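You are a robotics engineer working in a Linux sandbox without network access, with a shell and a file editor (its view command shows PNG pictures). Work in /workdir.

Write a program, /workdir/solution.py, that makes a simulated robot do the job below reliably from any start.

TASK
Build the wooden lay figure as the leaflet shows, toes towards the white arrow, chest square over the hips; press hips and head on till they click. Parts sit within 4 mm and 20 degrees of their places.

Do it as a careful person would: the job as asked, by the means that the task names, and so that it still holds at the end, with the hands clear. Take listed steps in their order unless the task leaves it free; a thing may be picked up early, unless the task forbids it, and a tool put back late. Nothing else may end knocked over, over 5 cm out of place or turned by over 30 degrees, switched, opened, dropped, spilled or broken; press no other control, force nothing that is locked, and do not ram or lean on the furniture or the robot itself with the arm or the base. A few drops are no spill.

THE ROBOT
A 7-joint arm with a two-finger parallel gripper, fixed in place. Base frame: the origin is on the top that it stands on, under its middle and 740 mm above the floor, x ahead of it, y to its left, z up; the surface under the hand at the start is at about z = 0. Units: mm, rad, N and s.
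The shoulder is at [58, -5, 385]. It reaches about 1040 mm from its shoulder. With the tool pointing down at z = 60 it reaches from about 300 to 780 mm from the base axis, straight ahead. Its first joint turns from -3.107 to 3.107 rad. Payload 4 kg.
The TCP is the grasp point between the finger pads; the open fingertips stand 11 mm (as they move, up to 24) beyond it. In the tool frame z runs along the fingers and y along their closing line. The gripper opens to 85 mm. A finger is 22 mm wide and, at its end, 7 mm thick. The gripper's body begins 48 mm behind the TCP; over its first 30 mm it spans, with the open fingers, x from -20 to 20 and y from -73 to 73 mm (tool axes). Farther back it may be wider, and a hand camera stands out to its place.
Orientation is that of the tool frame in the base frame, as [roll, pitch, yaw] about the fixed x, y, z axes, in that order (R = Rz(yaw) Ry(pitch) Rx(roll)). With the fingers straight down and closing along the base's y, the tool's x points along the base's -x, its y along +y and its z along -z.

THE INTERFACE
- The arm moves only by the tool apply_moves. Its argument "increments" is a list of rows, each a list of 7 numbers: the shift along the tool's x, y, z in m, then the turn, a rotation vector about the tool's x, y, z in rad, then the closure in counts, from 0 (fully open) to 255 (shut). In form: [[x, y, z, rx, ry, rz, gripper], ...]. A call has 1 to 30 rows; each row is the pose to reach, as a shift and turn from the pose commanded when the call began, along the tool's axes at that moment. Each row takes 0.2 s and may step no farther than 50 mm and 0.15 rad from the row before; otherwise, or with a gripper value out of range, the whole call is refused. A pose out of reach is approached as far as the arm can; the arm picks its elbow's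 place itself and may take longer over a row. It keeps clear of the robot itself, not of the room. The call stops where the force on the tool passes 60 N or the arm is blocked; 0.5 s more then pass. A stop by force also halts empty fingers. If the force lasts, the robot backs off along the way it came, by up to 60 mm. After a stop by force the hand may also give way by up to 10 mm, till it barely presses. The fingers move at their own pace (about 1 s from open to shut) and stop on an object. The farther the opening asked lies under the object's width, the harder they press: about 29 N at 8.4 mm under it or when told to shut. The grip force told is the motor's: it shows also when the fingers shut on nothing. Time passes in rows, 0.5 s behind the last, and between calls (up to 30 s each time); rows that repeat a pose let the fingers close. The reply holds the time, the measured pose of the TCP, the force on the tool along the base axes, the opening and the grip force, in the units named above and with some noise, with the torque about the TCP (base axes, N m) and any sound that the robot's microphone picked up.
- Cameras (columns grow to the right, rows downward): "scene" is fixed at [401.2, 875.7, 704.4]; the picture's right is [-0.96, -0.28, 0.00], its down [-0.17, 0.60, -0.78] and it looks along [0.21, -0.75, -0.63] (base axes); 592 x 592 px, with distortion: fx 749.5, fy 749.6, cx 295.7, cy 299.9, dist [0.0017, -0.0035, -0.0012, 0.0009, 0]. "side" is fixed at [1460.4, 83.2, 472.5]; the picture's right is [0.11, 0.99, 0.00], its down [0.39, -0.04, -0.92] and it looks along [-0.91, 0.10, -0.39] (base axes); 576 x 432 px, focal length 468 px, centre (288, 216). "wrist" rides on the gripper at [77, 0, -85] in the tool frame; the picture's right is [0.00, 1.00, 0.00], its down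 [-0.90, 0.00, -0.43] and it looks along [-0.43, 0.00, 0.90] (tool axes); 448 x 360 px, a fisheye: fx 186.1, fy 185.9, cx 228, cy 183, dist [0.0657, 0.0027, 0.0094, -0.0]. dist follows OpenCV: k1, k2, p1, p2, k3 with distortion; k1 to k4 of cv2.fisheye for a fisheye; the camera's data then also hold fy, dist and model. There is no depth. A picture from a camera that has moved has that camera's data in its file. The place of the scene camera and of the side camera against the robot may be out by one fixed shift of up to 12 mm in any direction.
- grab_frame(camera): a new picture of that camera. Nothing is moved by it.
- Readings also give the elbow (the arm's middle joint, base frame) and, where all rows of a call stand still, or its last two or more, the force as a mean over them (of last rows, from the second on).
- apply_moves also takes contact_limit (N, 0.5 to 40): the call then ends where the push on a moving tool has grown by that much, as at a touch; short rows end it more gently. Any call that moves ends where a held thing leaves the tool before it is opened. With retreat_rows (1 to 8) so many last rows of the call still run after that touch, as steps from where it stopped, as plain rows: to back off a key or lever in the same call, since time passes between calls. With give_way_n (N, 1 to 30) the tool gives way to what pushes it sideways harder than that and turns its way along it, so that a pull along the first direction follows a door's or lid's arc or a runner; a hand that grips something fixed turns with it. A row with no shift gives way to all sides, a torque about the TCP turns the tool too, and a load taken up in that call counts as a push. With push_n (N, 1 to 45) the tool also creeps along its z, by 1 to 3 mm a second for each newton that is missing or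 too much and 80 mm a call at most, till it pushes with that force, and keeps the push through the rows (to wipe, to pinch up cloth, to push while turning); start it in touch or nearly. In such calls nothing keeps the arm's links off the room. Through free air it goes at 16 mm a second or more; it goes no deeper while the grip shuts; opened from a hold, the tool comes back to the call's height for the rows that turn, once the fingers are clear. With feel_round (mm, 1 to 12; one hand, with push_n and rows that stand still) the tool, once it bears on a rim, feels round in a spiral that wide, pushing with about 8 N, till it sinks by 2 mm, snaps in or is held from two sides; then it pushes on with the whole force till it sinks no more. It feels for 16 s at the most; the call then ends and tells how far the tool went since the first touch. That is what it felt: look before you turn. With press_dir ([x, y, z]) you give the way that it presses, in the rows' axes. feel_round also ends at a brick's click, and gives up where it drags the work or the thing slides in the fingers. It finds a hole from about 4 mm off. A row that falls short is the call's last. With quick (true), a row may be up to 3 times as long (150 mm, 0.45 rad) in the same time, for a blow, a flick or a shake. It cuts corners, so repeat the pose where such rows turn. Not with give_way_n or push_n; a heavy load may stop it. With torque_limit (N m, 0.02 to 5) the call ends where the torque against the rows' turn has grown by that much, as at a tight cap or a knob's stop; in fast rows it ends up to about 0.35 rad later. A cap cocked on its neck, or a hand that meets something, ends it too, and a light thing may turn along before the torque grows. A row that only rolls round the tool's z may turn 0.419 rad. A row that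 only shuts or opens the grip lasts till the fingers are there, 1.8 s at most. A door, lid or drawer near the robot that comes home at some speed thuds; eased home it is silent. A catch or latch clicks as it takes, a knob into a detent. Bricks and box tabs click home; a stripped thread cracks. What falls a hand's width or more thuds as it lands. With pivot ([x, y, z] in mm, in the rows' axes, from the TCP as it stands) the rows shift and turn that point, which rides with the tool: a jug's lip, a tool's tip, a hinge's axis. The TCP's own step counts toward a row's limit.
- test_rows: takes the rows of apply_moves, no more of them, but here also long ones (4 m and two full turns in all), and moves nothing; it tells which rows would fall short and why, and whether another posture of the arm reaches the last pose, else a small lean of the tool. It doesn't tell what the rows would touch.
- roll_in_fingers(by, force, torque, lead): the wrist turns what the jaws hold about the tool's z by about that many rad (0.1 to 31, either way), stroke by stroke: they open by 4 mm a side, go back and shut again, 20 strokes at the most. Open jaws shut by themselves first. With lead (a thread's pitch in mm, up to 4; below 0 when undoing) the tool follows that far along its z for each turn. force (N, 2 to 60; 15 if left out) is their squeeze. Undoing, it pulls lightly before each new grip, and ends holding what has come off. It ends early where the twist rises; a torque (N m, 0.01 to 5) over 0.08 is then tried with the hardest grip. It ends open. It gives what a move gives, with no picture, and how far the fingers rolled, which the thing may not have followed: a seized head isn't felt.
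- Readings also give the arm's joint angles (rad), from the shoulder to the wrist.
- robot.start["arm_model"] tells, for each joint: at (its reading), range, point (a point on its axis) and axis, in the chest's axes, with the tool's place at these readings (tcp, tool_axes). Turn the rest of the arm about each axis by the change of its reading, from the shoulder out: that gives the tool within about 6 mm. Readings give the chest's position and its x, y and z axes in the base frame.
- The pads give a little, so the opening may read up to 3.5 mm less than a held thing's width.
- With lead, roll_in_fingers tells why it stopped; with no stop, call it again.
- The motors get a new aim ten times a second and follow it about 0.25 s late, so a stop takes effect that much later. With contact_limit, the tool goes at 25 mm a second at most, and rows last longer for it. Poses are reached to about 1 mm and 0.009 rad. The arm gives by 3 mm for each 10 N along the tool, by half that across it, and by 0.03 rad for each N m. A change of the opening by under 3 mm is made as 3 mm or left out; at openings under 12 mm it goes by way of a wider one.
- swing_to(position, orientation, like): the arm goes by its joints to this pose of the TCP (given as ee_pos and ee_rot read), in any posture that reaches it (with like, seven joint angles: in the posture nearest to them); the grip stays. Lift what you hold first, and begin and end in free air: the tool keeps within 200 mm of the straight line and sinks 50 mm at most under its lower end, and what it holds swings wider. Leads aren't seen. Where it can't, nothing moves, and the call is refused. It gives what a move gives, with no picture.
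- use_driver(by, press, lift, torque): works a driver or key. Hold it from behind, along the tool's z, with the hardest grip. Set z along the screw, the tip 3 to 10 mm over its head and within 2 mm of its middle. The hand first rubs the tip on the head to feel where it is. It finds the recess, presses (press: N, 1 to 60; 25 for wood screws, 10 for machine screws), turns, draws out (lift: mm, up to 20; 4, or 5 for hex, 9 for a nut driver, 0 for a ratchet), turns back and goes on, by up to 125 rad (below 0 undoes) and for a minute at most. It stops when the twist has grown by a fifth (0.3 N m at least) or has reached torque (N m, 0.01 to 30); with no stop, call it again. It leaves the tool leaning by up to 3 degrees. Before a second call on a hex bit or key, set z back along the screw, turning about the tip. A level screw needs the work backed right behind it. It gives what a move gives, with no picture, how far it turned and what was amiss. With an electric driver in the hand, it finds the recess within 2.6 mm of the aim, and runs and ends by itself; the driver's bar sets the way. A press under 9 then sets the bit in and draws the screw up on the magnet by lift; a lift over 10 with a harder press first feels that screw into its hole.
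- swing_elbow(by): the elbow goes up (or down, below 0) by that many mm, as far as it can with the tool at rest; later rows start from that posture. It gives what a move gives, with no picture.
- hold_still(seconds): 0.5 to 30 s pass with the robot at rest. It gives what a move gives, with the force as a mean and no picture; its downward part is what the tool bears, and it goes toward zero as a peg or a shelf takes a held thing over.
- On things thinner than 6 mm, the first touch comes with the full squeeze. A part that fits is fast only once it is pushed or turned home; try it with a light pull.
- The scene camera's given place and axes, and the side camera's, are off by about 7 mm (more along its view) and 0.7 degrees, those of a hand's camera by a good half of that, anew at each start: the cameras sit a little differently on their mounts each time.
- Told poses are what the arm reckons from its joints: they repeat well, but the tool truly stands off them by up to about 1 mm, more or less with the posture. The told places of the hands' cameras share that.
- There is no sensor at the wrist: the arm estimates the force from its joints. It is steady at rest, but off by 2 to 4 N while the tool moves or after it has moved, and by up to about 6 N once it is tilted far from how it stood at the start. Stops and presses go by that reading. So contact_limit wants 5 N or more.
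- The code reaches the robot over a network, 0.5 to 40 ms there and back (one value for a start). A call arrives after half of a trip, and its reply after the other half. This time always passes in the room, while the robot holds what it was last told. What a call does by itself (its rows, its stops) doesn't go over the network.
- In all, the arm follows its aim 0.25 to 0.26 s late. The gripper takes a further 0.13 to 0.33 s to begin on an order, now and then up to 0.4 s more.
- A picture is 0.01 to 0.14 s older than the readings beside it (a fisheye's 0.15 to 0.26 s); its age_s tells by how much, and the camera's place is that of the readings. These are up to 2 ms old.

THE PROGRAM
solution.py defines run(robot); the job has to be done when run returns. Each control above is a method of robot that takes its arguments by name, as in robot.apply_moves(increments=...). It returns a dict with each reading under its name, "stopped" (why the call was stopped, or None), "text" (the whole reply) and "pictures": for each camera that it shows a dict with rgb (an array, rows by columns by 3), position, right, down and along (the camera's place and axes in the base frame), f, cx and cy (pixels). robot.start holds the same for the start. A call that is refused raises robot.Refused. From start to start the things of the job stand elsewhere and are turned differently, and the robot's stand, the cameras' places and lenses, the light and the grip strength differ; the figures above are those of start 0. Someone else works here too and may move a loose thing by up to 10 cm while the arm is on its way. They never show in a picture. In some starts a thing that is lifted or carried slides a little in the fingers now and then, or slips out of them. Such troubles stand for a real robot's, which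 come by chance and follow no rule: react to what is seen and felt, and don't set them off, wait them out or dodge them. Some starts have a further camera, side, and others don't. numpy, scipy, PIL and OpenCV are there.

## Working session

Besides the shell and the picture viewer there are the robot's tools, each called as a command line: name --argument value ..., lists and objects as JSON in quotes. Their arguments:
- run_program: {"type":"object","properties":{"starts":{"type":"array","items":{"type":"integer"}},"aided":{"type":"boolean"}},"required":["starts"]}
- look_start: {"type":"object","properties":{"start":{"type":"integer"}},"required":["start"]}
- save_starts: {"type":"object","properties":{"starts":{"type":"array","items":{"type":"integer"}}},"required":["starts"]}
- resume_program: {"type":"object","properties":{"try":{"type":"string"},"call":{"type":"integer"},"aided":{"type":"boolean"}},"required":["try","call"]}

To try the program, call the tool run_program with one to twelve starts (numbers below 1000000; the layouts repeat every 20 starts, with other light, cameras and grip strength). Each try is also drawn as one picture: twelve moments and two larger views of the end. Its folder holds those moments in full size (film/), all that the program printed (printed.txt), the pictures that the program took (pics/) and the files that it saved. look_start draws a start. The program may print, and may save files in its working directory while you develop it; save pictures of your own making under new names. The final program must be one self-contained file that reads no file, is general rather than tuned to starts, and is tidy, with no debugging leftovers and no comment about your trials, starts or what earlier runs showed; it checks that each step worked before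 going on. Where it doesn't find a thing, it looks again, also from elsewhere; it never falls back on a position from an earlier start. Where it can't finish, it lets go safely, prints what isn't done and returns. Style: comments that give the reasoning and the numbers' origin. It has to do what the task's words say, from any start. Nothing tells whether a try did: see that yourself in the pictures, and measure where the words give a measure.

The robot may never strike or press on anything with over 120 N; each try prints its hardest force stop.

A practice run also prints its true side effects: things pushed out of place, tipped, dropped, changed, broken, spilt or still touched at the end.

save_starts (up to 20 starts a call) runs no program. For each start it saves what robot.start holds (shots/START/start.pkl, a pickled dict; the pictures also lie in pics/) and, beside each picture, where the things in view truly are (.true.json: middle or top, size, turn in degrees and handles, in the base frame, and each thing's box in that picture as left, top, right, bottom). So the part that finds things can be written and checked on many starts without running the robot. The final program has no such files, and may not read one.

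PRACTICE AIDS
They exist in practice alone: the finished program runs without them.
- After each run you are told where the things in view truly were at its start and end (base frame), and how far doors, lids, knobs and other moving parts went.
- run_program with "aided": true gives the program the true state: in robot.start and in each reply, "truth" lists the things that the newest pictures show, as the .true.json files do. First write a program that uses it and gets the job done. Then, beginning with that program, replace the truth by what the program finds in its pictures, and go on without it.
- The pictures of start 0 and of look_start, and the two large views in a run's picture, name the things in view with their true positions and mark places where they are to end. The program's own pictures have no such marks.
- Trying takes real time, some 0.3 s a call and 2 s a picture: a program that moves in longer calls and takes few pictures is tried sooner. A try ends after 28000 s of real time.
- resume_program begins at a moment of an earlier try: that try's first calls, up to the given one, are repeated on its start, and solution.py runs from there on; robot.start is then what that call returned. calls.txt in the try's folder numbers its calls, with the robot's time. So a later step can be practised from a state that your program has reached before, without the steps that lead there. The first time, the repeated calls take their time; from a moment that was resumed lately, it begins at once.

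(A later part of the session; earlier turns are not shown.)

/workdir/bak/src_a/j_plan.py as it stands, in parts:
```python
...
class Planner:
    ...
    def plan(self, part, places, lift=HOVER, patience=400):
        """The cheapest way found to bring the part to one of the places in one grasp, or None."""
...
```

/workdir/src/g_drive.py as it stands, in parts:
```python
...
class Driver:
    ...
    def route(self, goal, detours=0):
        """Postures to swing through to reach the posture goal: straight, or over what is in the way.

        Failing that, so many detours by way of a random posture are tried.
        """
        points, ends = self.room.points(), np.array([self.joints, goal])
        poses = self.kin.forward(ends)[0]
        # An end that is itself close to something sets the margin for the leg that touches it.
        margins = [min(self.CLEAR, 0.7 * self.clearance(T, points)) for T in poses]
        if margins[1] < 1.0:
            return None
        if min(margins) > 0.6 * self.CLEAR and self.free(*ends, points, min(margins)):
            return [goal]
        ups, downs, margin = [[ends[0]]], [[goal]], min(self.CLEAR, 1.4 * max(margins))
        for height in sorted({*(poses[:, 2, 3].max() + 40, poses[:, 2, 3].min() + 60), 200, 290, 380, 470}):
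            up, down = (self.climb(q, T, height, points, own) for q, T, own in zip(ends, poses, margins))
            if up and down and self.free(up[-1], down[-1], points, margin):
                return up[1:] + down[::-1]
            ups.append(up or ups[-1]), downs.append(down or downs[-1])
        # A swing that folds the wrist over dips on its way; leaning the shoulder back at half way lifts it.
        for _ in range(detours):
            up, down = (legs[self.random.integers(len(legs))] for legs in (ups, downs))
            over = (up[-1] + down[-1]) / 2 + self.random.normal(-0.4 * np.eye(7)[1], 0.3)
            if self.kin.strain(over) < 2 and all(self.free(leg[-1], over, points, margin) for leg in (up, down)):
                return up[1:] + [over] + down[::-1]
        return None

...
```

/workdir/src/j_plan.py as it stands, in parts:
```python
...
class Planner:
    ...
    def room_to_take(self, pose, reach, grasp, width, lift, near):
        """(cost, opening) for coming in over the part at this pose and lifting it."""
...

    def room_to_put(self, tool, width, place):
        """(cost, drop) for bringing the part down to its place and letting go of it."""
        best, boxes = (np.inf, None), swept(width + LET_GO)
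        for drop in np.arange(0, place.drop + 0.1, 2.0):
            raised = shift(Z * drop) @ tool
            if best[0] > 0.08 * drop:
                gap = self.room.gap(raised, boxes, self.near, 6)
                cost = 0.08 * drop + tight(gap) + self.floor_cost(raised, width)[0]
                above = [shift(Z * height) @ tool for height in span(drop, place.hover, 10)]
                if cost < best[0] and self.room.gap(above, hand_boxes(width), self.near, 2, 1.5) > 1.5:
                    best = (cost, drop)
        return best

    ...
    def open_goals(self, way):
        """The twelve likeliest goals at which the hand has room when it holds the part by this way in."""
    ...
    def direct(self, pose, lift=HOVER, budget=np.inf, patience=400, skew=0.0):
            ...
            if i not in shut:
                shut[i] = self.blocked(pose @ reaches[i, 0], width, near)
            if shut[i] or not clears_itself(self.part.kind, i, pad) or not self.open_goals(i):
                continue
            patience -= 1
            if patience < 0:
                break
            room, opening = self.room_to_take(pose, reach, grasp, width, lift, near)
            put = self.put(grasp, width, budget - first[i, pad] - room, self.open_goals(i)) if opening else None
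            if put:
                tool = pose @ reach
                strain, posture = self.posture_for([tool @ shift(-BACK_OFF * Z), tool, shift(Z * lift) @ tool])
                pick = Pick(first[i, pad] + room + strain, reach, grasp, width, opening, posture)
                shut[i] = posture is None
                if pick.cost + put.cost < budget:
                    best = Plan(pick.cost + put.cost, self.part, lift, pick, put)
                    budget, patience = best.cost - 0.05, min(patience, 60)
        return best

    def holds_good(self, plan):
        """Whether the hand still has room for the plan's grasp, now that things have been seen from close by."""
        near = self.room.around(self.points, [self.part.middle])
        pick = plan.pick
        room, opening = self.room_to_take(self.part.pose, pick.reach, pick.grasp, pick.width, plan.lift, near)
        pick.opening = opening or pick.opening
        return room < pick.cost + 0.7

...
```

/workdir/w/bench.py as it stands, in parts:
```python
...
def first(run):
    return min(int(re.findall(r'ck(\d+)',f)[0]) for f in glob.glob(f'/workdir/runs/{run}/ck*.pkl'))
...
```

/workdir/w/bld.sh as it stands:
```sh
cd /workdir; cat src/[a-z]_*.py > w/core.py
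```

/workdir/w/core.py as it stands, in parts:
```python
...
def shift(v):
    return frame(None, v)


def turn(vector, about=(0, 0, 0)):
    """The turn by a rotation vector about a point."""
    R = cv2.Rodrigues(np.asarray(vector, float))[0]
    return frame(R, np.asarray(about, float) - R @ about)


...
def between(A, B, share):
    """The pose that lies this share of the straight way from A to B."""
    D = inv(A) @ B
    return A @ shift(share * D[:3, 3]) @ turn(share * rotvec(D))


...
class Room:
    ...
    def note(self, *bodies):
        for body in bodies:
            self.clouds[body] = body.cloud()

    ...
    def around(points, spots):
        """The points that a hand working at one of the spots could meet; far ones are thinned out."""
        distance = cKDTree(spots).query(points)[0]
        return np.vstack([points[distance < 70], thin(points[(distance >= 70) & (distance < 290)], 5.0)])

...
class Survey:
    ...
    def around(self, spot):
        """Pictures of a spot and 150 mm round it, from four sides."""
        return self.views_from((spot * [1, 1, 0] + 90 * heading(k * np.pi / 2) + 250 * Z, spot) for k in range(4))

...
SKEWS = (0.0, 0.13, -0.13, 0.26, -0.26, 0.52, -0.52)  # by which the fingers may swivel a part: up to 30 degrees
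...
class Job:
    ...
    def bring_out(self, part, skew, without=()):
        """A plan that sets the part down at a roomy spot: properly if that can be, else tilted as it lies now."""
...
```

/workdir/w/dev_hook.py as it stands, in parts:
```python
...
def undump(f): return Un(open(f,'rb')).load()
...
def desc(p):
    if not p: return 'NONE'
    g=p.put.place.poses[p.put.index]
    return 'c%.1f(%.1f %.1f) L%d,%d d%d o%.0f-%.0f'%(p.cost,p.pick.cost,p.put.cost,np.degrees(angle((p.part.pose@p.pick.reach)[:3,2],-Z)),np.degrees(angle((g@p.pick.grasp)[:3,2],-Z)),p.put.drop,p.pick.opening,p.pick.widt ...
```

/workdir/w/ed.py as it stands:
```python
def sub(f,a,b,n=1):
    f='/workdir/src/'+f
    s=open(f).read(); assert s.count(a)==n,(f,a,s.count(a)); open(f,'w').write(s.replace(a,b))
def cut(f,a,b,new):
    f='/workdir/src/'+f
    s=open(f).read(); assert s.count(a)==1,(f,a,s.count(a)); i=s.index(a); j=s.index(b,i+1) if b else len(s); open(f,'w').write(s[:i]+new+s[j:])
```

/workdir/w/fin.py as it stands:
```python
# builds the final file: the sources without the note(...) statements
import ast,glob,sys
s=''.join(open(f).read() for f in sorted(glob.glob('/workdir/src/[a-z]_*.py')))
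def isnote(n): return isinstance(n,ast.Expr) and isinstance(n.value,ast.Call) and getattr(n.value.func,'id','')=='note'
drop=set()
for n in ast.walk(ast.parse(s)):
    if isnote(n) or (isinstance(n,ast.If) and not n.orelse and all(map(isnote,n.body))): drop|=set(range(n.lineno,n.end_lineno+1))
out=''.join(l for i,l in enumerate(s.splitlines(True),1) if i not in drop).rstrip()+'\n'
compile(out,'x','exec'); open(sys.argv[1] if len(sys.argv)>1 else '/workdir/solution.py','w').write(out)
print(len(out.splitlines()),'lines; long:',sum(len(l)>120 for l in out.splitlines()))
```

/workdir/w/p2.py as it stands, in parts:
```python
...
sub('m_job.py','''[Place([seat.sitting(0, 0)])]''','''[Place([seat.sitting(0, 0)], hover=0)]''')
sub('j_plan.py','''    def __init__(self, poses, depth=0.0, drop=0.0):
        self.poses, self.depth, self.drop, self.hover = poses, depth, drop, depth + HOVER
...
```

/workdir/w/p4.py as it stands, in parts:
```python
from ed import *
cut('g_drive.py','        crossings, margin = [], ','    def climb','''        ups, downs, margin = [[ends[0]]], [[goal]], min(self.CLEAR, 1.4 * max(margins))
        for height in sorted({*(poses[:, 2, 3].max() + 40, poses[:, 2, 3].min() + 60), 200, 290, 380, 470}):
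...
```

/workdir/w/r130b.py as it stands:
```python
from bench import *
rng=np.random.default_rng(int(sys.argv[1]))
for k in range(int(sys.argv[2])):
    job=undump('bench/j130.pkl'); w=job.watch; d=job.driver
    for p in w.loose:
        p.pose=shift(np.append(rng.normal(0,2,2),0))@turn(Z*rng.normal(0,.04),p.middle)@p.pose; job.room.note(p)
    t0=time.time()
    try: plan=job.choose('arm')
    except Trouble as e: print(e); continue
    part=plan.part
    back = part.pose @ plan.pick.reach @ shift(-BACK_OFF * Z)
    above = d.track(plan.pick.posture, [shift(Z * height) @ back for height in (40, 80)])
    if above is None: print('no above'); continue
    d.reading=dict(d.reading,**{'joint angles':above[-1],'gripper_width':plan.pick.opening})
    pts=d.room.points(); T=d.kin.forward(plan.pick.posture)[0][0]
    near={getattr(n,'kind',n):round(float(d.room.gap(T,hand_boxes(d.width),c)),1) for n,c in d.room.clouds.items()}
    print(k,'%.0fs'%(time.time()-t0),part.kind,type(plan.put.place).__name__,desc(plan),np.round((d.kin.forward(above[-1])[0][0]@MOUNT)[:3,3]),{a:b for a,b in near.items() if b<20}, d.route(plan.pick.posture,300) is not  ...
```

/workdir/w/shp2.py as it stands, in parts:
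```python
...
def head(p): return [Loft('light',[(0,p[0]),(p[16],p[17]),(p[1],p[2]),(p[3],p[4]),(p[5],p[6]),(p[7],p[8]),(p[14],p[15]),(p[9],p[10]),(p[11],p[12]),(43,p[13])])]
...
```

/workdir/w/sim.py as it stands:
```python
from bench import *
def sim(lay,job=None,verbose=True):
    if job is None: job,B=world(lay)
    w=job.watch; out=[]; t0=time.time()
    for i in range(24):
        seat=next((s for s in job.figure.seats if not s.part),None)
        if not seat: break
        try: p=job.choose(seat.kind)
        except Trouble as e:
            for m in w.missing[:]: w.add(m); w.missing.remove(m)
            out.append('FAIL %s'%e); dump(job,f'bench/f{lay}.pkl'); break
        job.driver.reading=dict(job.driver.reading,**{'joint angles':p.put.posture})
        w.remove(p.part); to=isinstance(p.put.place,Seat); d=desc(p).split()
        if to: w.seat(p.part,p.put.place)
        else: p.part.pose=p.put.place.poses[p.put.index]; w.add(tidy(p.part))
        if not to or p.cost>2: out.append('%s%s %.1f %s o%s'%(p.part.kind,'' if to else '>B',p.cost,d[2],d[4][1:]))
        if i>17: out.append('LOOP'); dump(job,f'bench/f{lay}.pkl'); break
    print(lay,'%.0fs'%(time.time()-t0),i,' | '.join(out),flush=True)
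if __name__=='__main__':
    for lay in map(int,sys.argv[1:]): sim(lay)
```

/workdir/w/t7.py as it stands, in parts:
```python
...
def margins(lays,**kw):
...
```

```bash
cd /workdir/w; export OMP_NUM_THREADS=1 OPENBLAS_NUM_THREADS=1; cat > e.py <<'E'
from ed import *
sub('j_plan.py','''    def room_to_put(self, tool, width, place):
        """(cost, drop) for bringing the part down to its place and letting go of it."""
''','''    def room_to_put(self, tool, width, place):
        """(cost, drop) for bringing the part down to its place and letting go of it."""
''')
sub('j_plan.py','''            put = self.put(grasp, width, budget - first[i, pad] - room, self.open_goals(i)) if opening else None
''','''            if opening and first[i, pad] + room + second[i] < budget:
                # The thinned points may be 4 mm too kind, so a grasp that passes is checked against all.
                room, opening = self.room_to_take(pose, reach, grasp, width, lift, self.points)
            put = self.put(grasp, width, budget - first[i, pad] - room, self.open_goals(i)) if opening else None
''')
sub('j_plan.py','''        near = self.room.around(self.points, [self.part.middle])
        pick = plan.pick
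        room, opening = self.room_to_take(self.part.pose, pick.reach, pick.grasp, pick.width, plan.lift, near)
''','''        pick = plan.pick
        room, opening = self.room_to_take(self.part.pose, pick.reach, pick.grasp, pick.width, plan.lift, self.points)
''')
E
python e.py; sh bld.sh; grep -n "SKEWS =\|THOROUGH =" -B1 -A1 ../src/*.py; python - <<'E'
from bench import *
job=undump('bench/j130.pkl')
print({getattr(n,'kind',n):len(c) for n,c in job.room.clouds.items()})
E
cat ../src/b_kin.py; grep -n "def thin" -A8 ../src/*.py; grep -n "def hand_boxes" -B12 -A32 ../src/*.py | cut -d- -f3-
```

```text
../src/m_job.py-172-
../src/m_job.py:173:SKEWS = (0.0, 0.13, -0.13, 0.26, -0.26, 0.52, -0.52)  # by which the fingers may swivel a part: up to 30 degrees
../src/m_job.py:174:THOROUGH = 3000  # grasps to try on a part in the figure, where its neighbours rule out most of the easy ones
../src/m_job.py-175-
{'robot': 1080, 'holder': 804, 'pins': 298, 'stand': 4298, 'leaflet': 2765, 'rim': 1216, 'cloth': 3292, 'head': 1074, 'arm': 1494, 'shin': 1326, 'thigh': 1172, 'hips': 1742, 'ball': 570, 'chest': 2646}
# --------------------------------------------------------------------------
# The arm: its joints, and the room that it and the hand take up
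# --------------------------------------------------------------------------

class Kinematics:
    """Forward and inverse kinematics from robot.start["arm_model"], for many postures at once."""

    def __init__(self, start):
        model = start["arm_model"]
        chest = frame(np.array(start["chest axes"], float).T, start["chest position"])
        self.at = np.array(model["at"], float)
        self.low, self.high = np.array(model["range"], float).T
        self.points = apply(chest, model["point"])
        self.axes = unit(np.array(model["axis"], float) @ chest[:3, :3].T)
        self.cross = np.array([np.cross(np.eye(3), a) for a in self.axes])
        tool = Rotation.from_matrix(np.array(model["tool_axes"], float).T).as_matrix()
        self.tool = chest @ frame(tool, model["tcp"])
        self.upper = np.linalg.norm(self.points[3] - self.points[1])
        self.fore = np.linalg.norm(self.points[5] - self.points[3])
        self.wrist = np.linalg.norm(self.tool[:3, 3] - self.points[5])
        self.refused = []  # postures to which the robot would not swing

    def forward(self, q):
        """Tool poses, joint points and joint axes."""
        d = np.atleast_2d(q) - self.at
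        R, t = np.tile(np.eye(3), (len(d), 1, 1)), np.zeros((len(d), 3))
        points, along = np.zeros((2, len(d), 7, 3))
        for i, K in enumerate(self.cross):
            points[:, i], along[:, i] = R @ self.points[i] + t, R @ self.axes[i]
            R = R @ (np.eye(3) + np.sin(d[:, i, None, None]) * K + (1 - np.cos(d[:, i, None, None])) * (K @ K))
            t = points[:, i] - R @ self.points[i]
        T = np.tile(np.eye(4), (len(d), 1, 1))
        T[:, :3, :3], T[:, :3, 3] = R @ self.tool[:3, :3], R @ self.tool[:3, 3] + t
        return T, points, along

    def solve(self, goals, q, steps=12, margin=0.08):
        """Damped least squares from the postures q; gives the postures, and which of them arrived."""
        q = np.array(np.atleast_2d(q), float)
        goals = np.broadcast_to(goals, (len(q), 4, 4))
        lever = 200.0  # mm that count as much as one rad
        for step in range(steps + 1):
            T, points, along = self.forward(q)
            miss = np.hstack([goals[:, :3, 3] - T[:, :3, 3],
                              lever * rotvec(goals[:, :3, :3] @ T[:, :3, :3].transpose(0, 2, 1))])
            arrived = np.linalg.norm(miss, axis=1) < 1.0
            if step == steps or arrived.all():
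                return q, arrived
            J = np.concatenate([np.cross(along, T[:, None, :3, 3] - points), lever * along], 2)
            move = (J @ np.linalg.solve(J.transpose(0, 2, 1) @ J + 100 * np.eye(6), miss[..., None]))[..., 0]
            move /= np.maximum(1, np.abs(move).max(1, keepdims=True) / 0.4)
            q = np.clip(q + move, self.low + margin, self.high - margin)

    def postures(self, goal):
        """Elbow-up postures for a tool pose: five leans of the elbow, the wrist folded either way."""
        reach = goal[:3, 3] - self.wrist * goal[:3, 2] - self.points[1]
        fold = (reach @ reach - self.upper ** 2 - self.fore ** 2) / (2 * self.upper * self.fore)
        if abs(fold) > 0.995:
            return np.zeros((0, 7))
        bend, bearing = np.arccos(fold), np.arctan2(reach[1], reach[0])
        lift = angle(reach, Z) - np.arctan2(self.fore * np.sin(bend), self.upper + self.fore * fold)
        seeds = np.array([[bearing + 0.6 * lean * np.sin(bend), max(lift, 0.1), lean, bend, 0, 0, 0]
                          for lean in (0, -0.5, 0.5, -1.1, 1.1)])
        # The last three joints are z-y-z angles of the tool against the stretched-out wrist.
        rest = self.forward(seeds)[0][:, :3, :3].transpose(0, 2, 1) @ goal[:3, :3]
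        b = np.arccos(np.clip(rest[:, 2, 2], -1, 1))
        a, c = np.arctan2(rest[:, 1, 2], rest[:, 0, 2]), np.arctan2(rest[:, 2, 1], -rest[:, 2, 0])
        seeds = np.vstack([seeds, seeds])
        seeds[:, 4:] = np.vstack([np.column_stack([-a, -b, -c]), np.column_stack([np.pi - a, b, np.pi - c])])
        seeds = (seeds + np.pi) % (2 * np.pi) - np.pi
        q, arrived = self.solve(goal, np.clip(seeds, self.low + 0.1, self.high - 0.1))
        return q[arrived]

    def strain(self, q):
        """How awkward postures are: near a joint's end or a refused one, the elbow leaning, the wrist folded back."""
        room = np.minimum(q - self.low, self.high - q)
        ends = (np.maximum(0, 1 - room / [0.5, 0.3, 0.5, 0.55, 0.6, 0.3, 0.6]) ** 2).sum(-1)
        refused = sum(np.exp(-np.sum((q - other)[..., :6] ** 2, -1) / 0.5) for other in self.refused)
        return 2 * ends + 3 * refused + 0.25 * np.abs(q[..., 2]) + 0.4 * np.abs(q[..., 4]) * (q[..., 5] < 0)


# The hand's sizes are those of the robot's description, and else were read off pictures of it.

def finger_tip(width):
    """How far the fingertips stand beyond the TCP: they swing on 57 mm links, from 11 (open) to 24 mm."""
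    return np.sqrt(57.15 ** 2 - (width / 2 - 4.9) ** 2) - 32.8


def finger_boxes(width, links):
    """Both fingers at this opening, with these boxes for the palm and links of one side."""
    h, tip = width / 2, finger_tip(width)
    half = [([-11, h, tip - 20], [11, h + 7.5, tip]),
            ([-11, h, tip - 38], [11, h + 13, tip - 20]),
            ([-14, h, tip - 52], [14, h + 26, tip - 38]), *links]
    return np.array(half + [([a[0], -b[1], a[2]], [b[0], -a[1], b[2]]) for a, b in half], float)


@functools.lru_cache(maxsize=None)
def hand_boxes(width):
    """The room that the hand takes at this opening, as boxes (low and high corner) in the tool frame."""
    outer = width / 2 + 31
    links = [([-20, 0, -105], [20, max(outer, 60), -48]), ([-20, width / 4, -48], [20, outer, finger_tip(width) - 48])]
    body = [([-41, -41, -175], [41, 41, -74]),  # the gripper's housing and the wrist
            ([-60, -20, -112], [-35, 20, -64]),  # a box opposite the camera
            ([35, -17, -120], [100, 17, -80]),  # the camera on its bracket
            ([35, -47, -185], [80, 47, -135])]  # the arm's own camera housing
    return np.concatenate([finger_boxes(width, links), body])


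@functools.lru_cache(maxsize=None)
def sight_boxes(width):
    """What of the hand stands in its camera's way; it is slimmer than the room that is kept for it."""
    outer = width / 2 + 31
    return finger_boxes(width, [([-16, 0, -105], [16, max(outer, 60), -54]),
                                ([-20, 0.42 * width - 1, -54], [20, outer, finger_tip(width) - 48])])


def box_gap(points, boxes):
    """Distance of each point from the nearest box, negative inside."""
    out = np.abs(points[..., None, :] - boxes.mean(1)) - (boxes[:, 1] - boxes[:, 0]) / 2
    return (np.linalg.norm(np.maximum(out, 0), axis=-1) + np.minimum(out.max(-1), 0)).min(-1)


../src/a_head.py:110:def thin(points, step):
../src/a_head.py-111-    """One of the points from each cube of this size."""
../src/a_head.py-112-    return points[np.unique(np.round(points / step) @ [1, 4096, 4096 ** 2], return_index=True)[1]]
../src/a_head.py-113-
../src/a_head.py-114-
../src/a_head.py-115-class Trouble(Exception):
../src/a_head.py-116-    """A step did not work out; the message says which."""
../src/a_head.py-117-
../src/a_head.py-118-


def finger_boxes(width, links):
    """Both fingers at this opening, with these boxes for the palm and links of one side."""
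    h, tip = width / 2, finger_tip(width)
    half = [([-11, h, tip - 20], [11, h + 7.5, tip]),
            ([-11, h, tip - 38], [11, h + 13, tip - 20]),
            ([-14, h, tip - 52], [14, h + 26, tip - 38]), *links]
    return np.array(half + [([a[0], -b[1], a[2]], [b[0], -a[1], b[2]]) for a, b in half], float)


@functools.lru_cache(maxsize=None)
../src/b_kin.py:98:def hand_boxes(width):
    """The room that the hand takes at this opening, as boxes (low and high corner) in the tool frame."""
    outer = width / 2 + 31
    links = [([-20, 0, -105], [20, max(outer, 60), -48]), ([-20, width / 4, -48], [20, outer, finger_tip(width) - 48])]
    body = [([-41, -41, -175], [41, 41, -74]),  # the gripper's housing and the wrist
            ([-60, -20, -112], [-35, 20, -64]),  # a box opposite the camera
            ([35, -17, -120], [100, 17, -80]),  # the camera on its bracket
            ([35, -47, -185], [80, 47, -135])]  # the arm's own camera housing
    return np.concatenate([finger_boxes(width, links), body])


@functools.lru_cache(maxsize=None)
def sight_boxes(width):
    """What of the hand stands in its camera's way; it is slimmer than the room that is kept for it."""
    outer = width / 2 + 31
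    return finger_boxes(width, [([-16, 0, -105], [16, max(outer, 60), -54]),
                                ([-20, 0.42 * width - 1, -54], [20, outer, finger_tip(width) - 48])])


def box_gap(points, boxes):
    """Distance of each point from the nearest box, negative inside."""
    out = np.abs(points[..., None, :] - boxes.mean(1)) - (boxes[:, 1] - boxes[:, 0]) / 2
    return (np.linalg.norm(np.maximum(out, 0), axis=-1) + np.minimum(out.max(-1), 0)).min(-1)
```

```bash
cd /workdir/w; export OMP_NUM_THREADS=1 OPENBLAS_NUM_THREADS=1; (python r130b.py 1 14 > /tmp/a.txt 2>&1 &); python r130b.py 2 14; sleep 15; cat /tmp/a.txt
```

```text
0 16s arm Place c3.9(3.4 0.4) L30,30 d0 o45-33skew7 [490. 730. 259.] {'holder': 5.6} True
1 15s arm Place c3.8(3.5 0.3) L30,30 d0 o45-33skew7 [494. 727. 259.] {'holder': 4.7} True
2 14s arm Place c8.2(4.7 0.2) L30,30 d0 o45-33 [506. 593. 184.] {'holder': 2.7} True
3 14s arm Place c3.7(3.2 0.4) L30,30 d0 o50-33skew7 [495. 727. 259.] {'holder': 6.7} True
there is no way to take the arm
5 14s arm Place c3.7(3.2 0.4) L30,30 d0 o50-33skew7 [496. 726. 259.] {'holder': 6.6} True
6 16s arm Place c8.7(4.7 0.3) L37,37 d0 o45-33 [519. 585. 164.] {'holder': 1.5} True
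7 14s arm Place c7.6(3.7 0.3) L37,37 d0 o45-33 [520. 583. 164.] {'holder': 2.9} True
8 14s arm Place c3.7(3.3 0.4) L30,30 d0 o45-33skew7 [492. 727. 259.] {'holder': 5.6} True
9 16s arm Place c3.6(3.3 0.3) L30,30 d0 o45-33skew7 [496. 724. 259.] {'holder': 4.9} True
10 15s arm Place c7.9(4.4 0.2) L30,30 d0 o45-33 [504. 593. 184.] {'holder': 3.3} True
11 15s arm Place c3.7(3.2 0.4) L30,30 d0 o50-33skew7 [495. 728. 259.] {'holder': 6.6} True
12 16s arm Place c4.1(3.7 0.3) L30,30 d0 o45-33skew7 [492. 726. 259.] {'holder': 3.2} True
13 14s arm Place c3.7(3.4 0.3) L30,30 d0 o45-33skew7 [494. 727. 259.] {'holder': 5.1} True
0 16s arm Place c3.8(3.3 0.4) L30,30 d0 o45-33skew7 [492. 728. 259.] {'holder': 5.6} True
1 14s arm Place c3.6(3.3 0.3) L30,30 d0 o50-33skew7 [495. 726. 259.] {'holder': 6.0} True
2 14s arm Place c3.5(3.2 0.3) L30,30 d0 o50-33skew7 [496. 725. 259.] {'holder': 6.7} True
3 15s arm Place c3.8(3.4 0.4) L30,30 d0 o50-33skew7 [494. 729. 259.] {'holder': 7.8} True
4 14s arm Place c3.6(3.2 0.4) L30,30 d0 o45-33skew7 [494. 726. 259.] {'holder': 6.6} True
5 13s arm Place c7.4(3.5 0.3) L37,37 d0 o45-33 [518. 584. 164.] {'holder': 3.6} True
6 15s arm Place c3.7(3.4 0.3) L30,30 d0 o45-33skew7 [495. 722. 259.] {'holder': 4.7} True
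7 14s arm Place c8.8(5.4 0.2) L30,30 d0 o45-33 [507. 592. 184.] {'holder': 1.7} True
8 15s arm Place c8.1(4.6 0.2) L30,30 d0 o45-33 [505. 594. 184.] {'holder': 3.0} True
9 14s arm Place c3.6(3.3 0.3) L30,30 d0 o45-33skew7 [495. 723. 259.] {'holder': 4.5} True
10 14s arm Place c8.4(4.9 0.2) L30,30 d0 o45-33 [504. 593. 184.] {'holder': 2.1} True
11 15s arm Place c3.6(3.3 0.3) L30,30 d0 o45-33skew7 [496. 728. 259.] {'holder': 6.1} True
12 15s arm Place c8.5(5.0 0.2) L30,30 d0 o45-33 [503. 590. 184.] {'holder': 1.9} True
13 15s arm Place c4.0(3.7 0.3) L30,30 d0 o45-33skew7 [496. 721. 259.] {'holder': 3.8} True
```

```bash
cd /workdir/w; export OMP_NUM_THREADS=1 OPENBLAS_NUM_THREADS=1; cat > e.py <<'E'
from ed import *
sub('j_plan.py','''            if opening and first[i, pad] + room + second[i] < budget:
                # The thinned points may be 4 mm too kind, so a grasp that passes is checked against all.
                room, opening = self.room_to_take(pose, reach, grasp, width, lift, self.points)
''','')
sub('j_plan.py','''            if put:
                tool = pose @ reach
''','''            if put:
                # The thinned points may be 4 mm too kind, so a grasp that passes is checked against all.
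                room, opening = self.room_to_take(pose, reach, grasp, width, lift, self.points)
                tool = pose @ reach
''')
E
python e.py; sh bld.sh; cat > r130c.py <<'E'
from bench import *
rng=np.random.default_rng(2)
for k in range(5):
    job=undump('bench/j130.pkl'); w=job.watch; d=job.driver
    for p in w.loose:
        p.pose=shift(np.append(rng.normal(0,2,2),0))@turn(Z*rng.normal(0,.04),p.middle)@p.pose; job.room.note(p)
arm=[p for p in w.loose if p.kind=='arm'][0]; head=[p for p in w.loose if p.kind=='head'][0]
print(arm.middle,head.middle)
for sk in np.arange(-10,11)*0.065:
    t0=time.time()
    a=job.bring_out(arm,sk); b=job.bring_out(arm,sk,[head])
    print('%.2f'%sk,a and desc(a),'|',b and desc(b),'%.1fs'%(time.time()-t0),flush=True)
for sk in SKEWS:
    a=job.bring_out(head,sk); print('head',sk,a and desc(a))
E
python r130c.py
```

```text
[463.36 711.02   6.69] [499.79 665.33  22.63]
-0.65 None | None 1.5s
-0.58 None | None 0.5s
-0.52 None | None 0.5s
-0.46 None | None 0.5s
-0.39 None | None 0.6s
-0.33 None | None 0.6s
-0.26 None | None 0.5s
-0.20 None | None 0.6s
-0.13 None | None 0.6s
-0.07 c4.3(4.2 0.2) L30,30 d0 o45-33skew3 | c4.3(4.2 0.2) L30,30 d0 o45-33skew3 0.7s
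0.00 None | None 0.3s
0.07 None | None 0.6s
0.13 None | None 0.6s
0.20 None | None 0.6s
0.26 None | None 0.6s
0.33 None | None 0.7s
0.39 None | None 0.7s
0.46 None | None 0.7s
0.52 None | None 0.7s
0.58 None | None 0.7s
0.65 None | None 0.7s
head 0.0 c3.8(3.1 0.7) L32,32 d0 o40-28
head 0.13 c2.7(1.9 0.8) L39,39 d0 o40-28skew7
head -0.13 c3.8(3.2 0.7) L26,26 d0 o40-28skew7
head 0.26 c1.9(1.6 0.2) L44,44 d0 o41-29skew14
head -0.26 c3.0(2.3 0.7) L26,26 d0 o40-28skew14
head 0.52 c1.3(1.1 0.2) L43,44 d0 o40-28skew29
head -0.52 c2.0(1.8 0.2) L40,40 d0 o52-44skew29
```

```bash
cd /workdir/w; export OMP_NUM_THREADS=1 OPENBLAS_NUM_THREADS=1; cat > e.py <<'E'
from ed import *
sub('m_job.py','''SKEWS = (0.0, 0.13, -0.13, 0.26, -0.26, 0.52, -0.52)  # by which the fingers may swivel a part: up to 30 degrees
''','''# By how much the fingers may swivel a part: up to 30 degrees, first in coarse steps and then in between.
SKEWS = [0.0] + [side * skew for skew in (0.13, 0.26, 0.52, 0.065, 0.195, 0.39) for side in (1, -1)]
''')
sub('g_drive.py','''        if margins[1] < 1.0:
            return None
''','''        if margins[1] < 0.3:
            return None
''')
E
python e.py; sh bld.sh; (python sim.py 0 1 2 3 4 5 6 7 8 9 > /tmp/s1.txt 2>&1 &); timeout 560 python sim.py 10 11 12 13 14 15 16 17 18 19; cat /tmp/s1.txt
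```

```text
10 55s 14 shin>B 2.2 L4,1 o30-18 | arm>B 4.9 L1,1 o24-12 | arm 3.3 L43,45 o40-28 | arm>B 3.5 L30,30 o50-33skew7 | arm 4.1 L13,75 o40-28 | head>B 4.0 L26,26 o40-28
11 31s 12 shin>B 3.0 L2,1 o30-18 | shin 2.4 L58,29 o30-18 | arm 3.5 L22,67 o40-28 | arm>B 5.7 L6,6 o40-28 | arm 4.4 L58,29 o40-28 | head 2.9 L21,60 o40-28
12 37s 14 shin>B 3.1 L24,24 o30-18 | hips>B 2.6 L23,16 o64-52 | arm>B 5.5 L31,1 o45-33 | arm 3.3 L58,30 o40-28 | arm>B 5.7 L0,1 o45-33 | arm 3.3 L58,30 o40-28
13 35s 14 hips>B 0.4 L13,6 o64-52 | hips>B 2.4 L1,1 o64-52 | hips 2.1 L46,52 o64-52 | ball 2.1 L29,29 o35-27 | arm 3.3 L6,90 o26-14 | arm>B 5.8 L3,1 o40-28 | arm 3.7 L58,30 o40-28
14 26s 11 arm 3.7 L58,30 o40-28 | arm>B 5.0 L3,1 o40-28 | arm 3.6 L58,29 o40-28 | head 3.0 L23,59 o40-28
15 36s 11 arm 5.1 L26,60 o40-28 | arm 5.5 L51,37 o33-28 | head 2.5 L29,52 o40-28
16 62s 12 arm 3.3 L55,29 o40-28 | arm>B 8.5 L40,37 o45-33 | arm 4.1 L51,37 o40-28 | head 4.6 L15,82 o40-28
17 33s 13 shin 2.1 L5,82 o30-18 | hips>B 2.3 L6,1 o64-52 | hips 2.1 L61,37 o64-52 | arm>B 4.9 L2,1 o40-28 | arm 3.4 L58,30 o40-28 | arm>B 7.4 L26,30 o45-33 | arm 4.4 L58,29 o40-28 | head 2.1 L21,59 o40-28
18 29s 13 hips>B 2.3 L17,21 o64-52 | arm 3.6 L59,30 o40-28 | arm>B 4.5 L1,1 o40-28 | arm 3.3 L58,30 o40-28
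19 34s 12 hips 2.8 L32,60 o64-52 | arm>B 4.2 L1,1 o40-28 | arm 3.3 L58,30 o40-28 | arm 5.0 L51,37 o36-28
0 41s 13 shin>B 0.5 L15,14 o30-18 | hips>B 3.0 L30,36 o64-52 | hips 2.3 L46,52 o64-52 | arm>B 4.3 L2,1 o40-28 | arm 3.3 L58,29 o40-28 | arm 5.1 L51,37 o33-28
1 38s 14 hips>B 1.7 L3,6 o64-52 | arm>B 5.5 L6,6 o40-28 | arm 3.4 L58,30 o40-28 | arm>B 7.0 L37,37 o45-33 | arm 3.4 L58,30 o40-28 | head>B 2.0 L25,29 o41-29
2 64s 16 shin>B 0.6 L6,7 o30-18 | hips>B 2.0 L3,1 o64-52 | arm>B 4.8 L8,8 o40-28 | arm 3.3 L58,30 o40-28 | arm>B 6.5 L37,38 o20-12 | arm 3.3 L58,30 o40-28 | head>B 2.9 L47,47 o56-44
3 45s 15 hips>B 3.4 L22,11 o40-28 | arm>B 6.3 L8,8 o40-28 | arm 3.4 L58,29 o40-28 | head>B 1.5 L31,30 o56-44 | arm>B 5.9 L8,8 o40-28 | arm 3.6 L58,29 o40-28
4 51s 13 shin>B 3.2 L24,24 o30-18 | arm>B 6.1 L36,1 o41-33 | arm 3.5 L58,30 o40-28 | arm 7.0 L21,75 o33-28
5 22s 12 hips>B 3.9 L2,6 o64-52 | hips 2.5 L46,52 o64-52 | arm 3.2 L57,30 o40-28 | arm 3.6 L58,30 o40-28
6 25s 11 hips 3.0 L58,45 o64-52 | arm 4.7 L13,75 o40-28 | arm>B 6.7 L13,15 o45-33 | arm 3.9 L58,30 o36-28
7 52s 14 hips>B 3.3 L18,6 o64-52 | arm>B 5.5 L1,1 o24-12 | arm 3.4 L58,29 o40-28 | arm>B 6.9 L23,23 o17-12 | arm 3.4 L58,29 o40-28
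```

```bash
cd /workdir/w; export OMP_NUM_THREADS=1 OPENBLAS_NUM_THREADS=1; sleep 45; tail -n 2 /tmp/s1.txt; sed -i 's/rng.normal(0,2,2)/rng.normal(0,3.5,2)/' r130b.py; (python r130b.py 3 16 > /tmp/a.txt 2>&1 &); python r130b.py 2 16; sleep 20; cat /tmp/a.txt
```

```text
8 47s 13 hips>B 4.3 L21,8 o40-28 | hips 2.1 L61,37 o64-52 | arm>B 5.1 L8,8 o40-28 | arm 3.5 L58,29 o40-28 | arm>B 6.5 L8,8 o24-12 | arm 4.3 L58,30 o40-28
9 26s 13 hips>B 2.3 L5,1 o64-52 | hips 2.2 L61,37 o64-52 | arm 4.8 L12,75 o40-28 | arm>B 5.9 L6,6 o40-28 | arm 4.4 L58,29 o40-28 | head>B 2.0 L20,20 o56-44
0 9s arm Place c4.8(4.6 0.2) L32,31 d0 o16-11skew7 [410. 705. 259.] {} True
1 8s arm Place c4.6(4.4 0.2) L37,37 d0 o41-33skew7 [526. 587. 166.] {'holder': 4.8} True
2 9s arm Place c8.0(4.5 0.2) L30,30 d0 o45-33 [506. 594. 184.] {'holder': 3.4} True
3 9s arm Place c3.7(3.3 0.4) L30,30 d0 o50-33skew7 [495. 727. 259.] {'holder': 7.1} True
there is no way to take the arm
5 10s arm Place c3.7(3.3 0.4) L30,30 d0 o50-33skew7 [497. 726. 259.] {'holder': 6.9} True
6 9s arm Place c3.8(3.4 0.3) L30,30 d0 o45-33skew7 [499. 595. 182.] {'holder': 5.5} True
7 8s arm Place c7.3(3.4 0.3) L37,37 d0 o45-33 [521. 583. 164.] {'holder': 4.3} True
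8 9s arm Place c3.8(3.3 0.4) L30,30 d0 o45-33skew7 [489. 727. 259.] {'holder': 5.8} True
9 11s arm Place c3.6(3.3 0.3) L30,30 d0 o45-33skew7 [496. 724. 259.] {'holder': 5.2} True
10 9s arm Place c7.6(4.1 0.3) L30,30 d0 o45-33 [503. 593. 182.] {'holder': 2.7} True
11 8s arm Place c5.2(4.8 0.3) L45,45 d0 o41-33skew7 [532. 581. 146.] {'holder': 8.1, 'head': 19.1} True
12 9s arm Place c4.4(4.1 0.2) L30,30 d0 o45-33skew7 [490. 725. 261.] {'holder': 3.6} True
13 8s arm Place c4.7(4.5 0.2) L37,37 d0 o41-33skew7 [526. 587. 166.] {'holder': 4.8} True
14 8s arm Place c4.6(4.3 0.3) L37,37 d0 o41-33skew7 [526. 586. 166.] {'holder': 6.1} True
15 10s arm Place c3.9(3.5 0.4) L30,30 d0 o45-33skew7 [492. 725. 259.] {'holder': 4.2} True
0 11s arm Place c3.9(3.5 0.4) L30,30 d0 o45-33skew7 [493. 724. 259.] {'holder': 4.2} True
1 7s arm Place c7.2(3.3 0.3) L37,37 d0 o45-33 [520. 581. 164.] {'holder': 8.5, 'head': 15.8} True
2 9s arm Place c3.8(3.5 0.3) L30,30 d0 o45-33skew7 [494. 727. 259.] {'holder': 4.7} True
3 8s arm Place c8.0(4.0 0.4) L45,45 d0 o45-33 [515. 574. 144.] {'holder': 2.0, 'head': 18.5} True
4 9s arm Place c3.8(3.4 0.4) L30,30 d0 o45-33skew7 [494. 726. 259.] {'holder': 4.8} True
5 8s arm Place c8.5(4.5 0.4) L45,45 d0 o45-33 [518. 574. 144.] {'holder': 1.5, 'head': 15.1} True
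6 9s arm Place c4.2(4.0 0.3) L30,30 d0 o45-33skew7 [489. 727. 259.] {'holder': 4.1} True
7 10s arm Place c3.8(3.4 0.4) L30,30 d0 o50-33skew7 [494. 731. 259.] {'holder': 8.8} True
8 9s arm Place c3.8(3.4 0.4) L30,30 d0 o45-33skew7 [491. 728. 259.] {'holder': 5.5} True
9 9s arm Place c8.5(4.7 0.2) L30,30 d0 o45-33 [503. 596. 184.] {'holder': 2.8} True
10 9s arm Place c4.6(4.4 0.2) L30,30 d0 o45-33skew7 [498. 718. 261.] {'holder': 2.5} True
11 9s arm Place c8.1(4.6 0.2) L30,30 d0 o45-33 [504. 593. 184.] {'holder': 2.9} True
12 8s arm Place c4.7(4.5 0.2) L37,37 d0 o41-33skew7 [526. 589. 166.] {'holder': 4.1} True
13 8s arm Place c7.5(3.6 0.3) L37,37 d0 o45-33 [519. 586. 164.] {'holder': 3.6} True
14 7s arm Place c7.0(3.5 0.3) L30,30 d0 o45-33 [499. 595. 182.] {'holder': 5.1} True
15 9s arm Place c4.1(3.8 0.3) L30,30 d0 o45-33skew7 [498. 719. 259.] {'holder': 3.8} True
```

```bash
cd /workdir; export OMP_NUM_THREADS=1 OPENBLAS_NUM_THREADS=1; python w/fin.py; cp solution.py bak/solution_031.py; cp -r src bak/src_031; diff bak/solution_029.py solution.py
```

```text
2640 lines; long: 0
988c988
<         if margins[1] < 1.0:
---
>         if margins[1] < 0.3:
1681a1682,1683
>                 # The thinned points may be 4 mm too kind, so a grasp that passes is checked against all.
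>                 room, opening = self.room_to_take(pose, reach, grasp, width, lift, self.points)
1693d1694
<         near = self.room.around(self.points, [self.part.middle])
1695c1696
<         room, opening = self.room_to_take(self.part.pose, pick.reach, pick.grasp, pick.width, plan.lift, near)
---
>         room, opening = self.room_to_take(self.part.pose, pick.reach, pick.grasp, pick.width, plan.lift, self.points)
2177c2178,2179
< SKEWS = (0.0, 0.13, -0.13, 0.26, -0.26, 0.52, -0.52)  # by which the fingers may swivel a part: up to 30 degrees
---
> # By how much the fingers may swivel a part: up to 30 degrees, first in coarse steps and then in between.
> SKEWS = [0.0] + [side * skew for skew in (0.13, 0.26, 0.52, 0.065, 0.195, 0.39) for side in (1, -1)]
```

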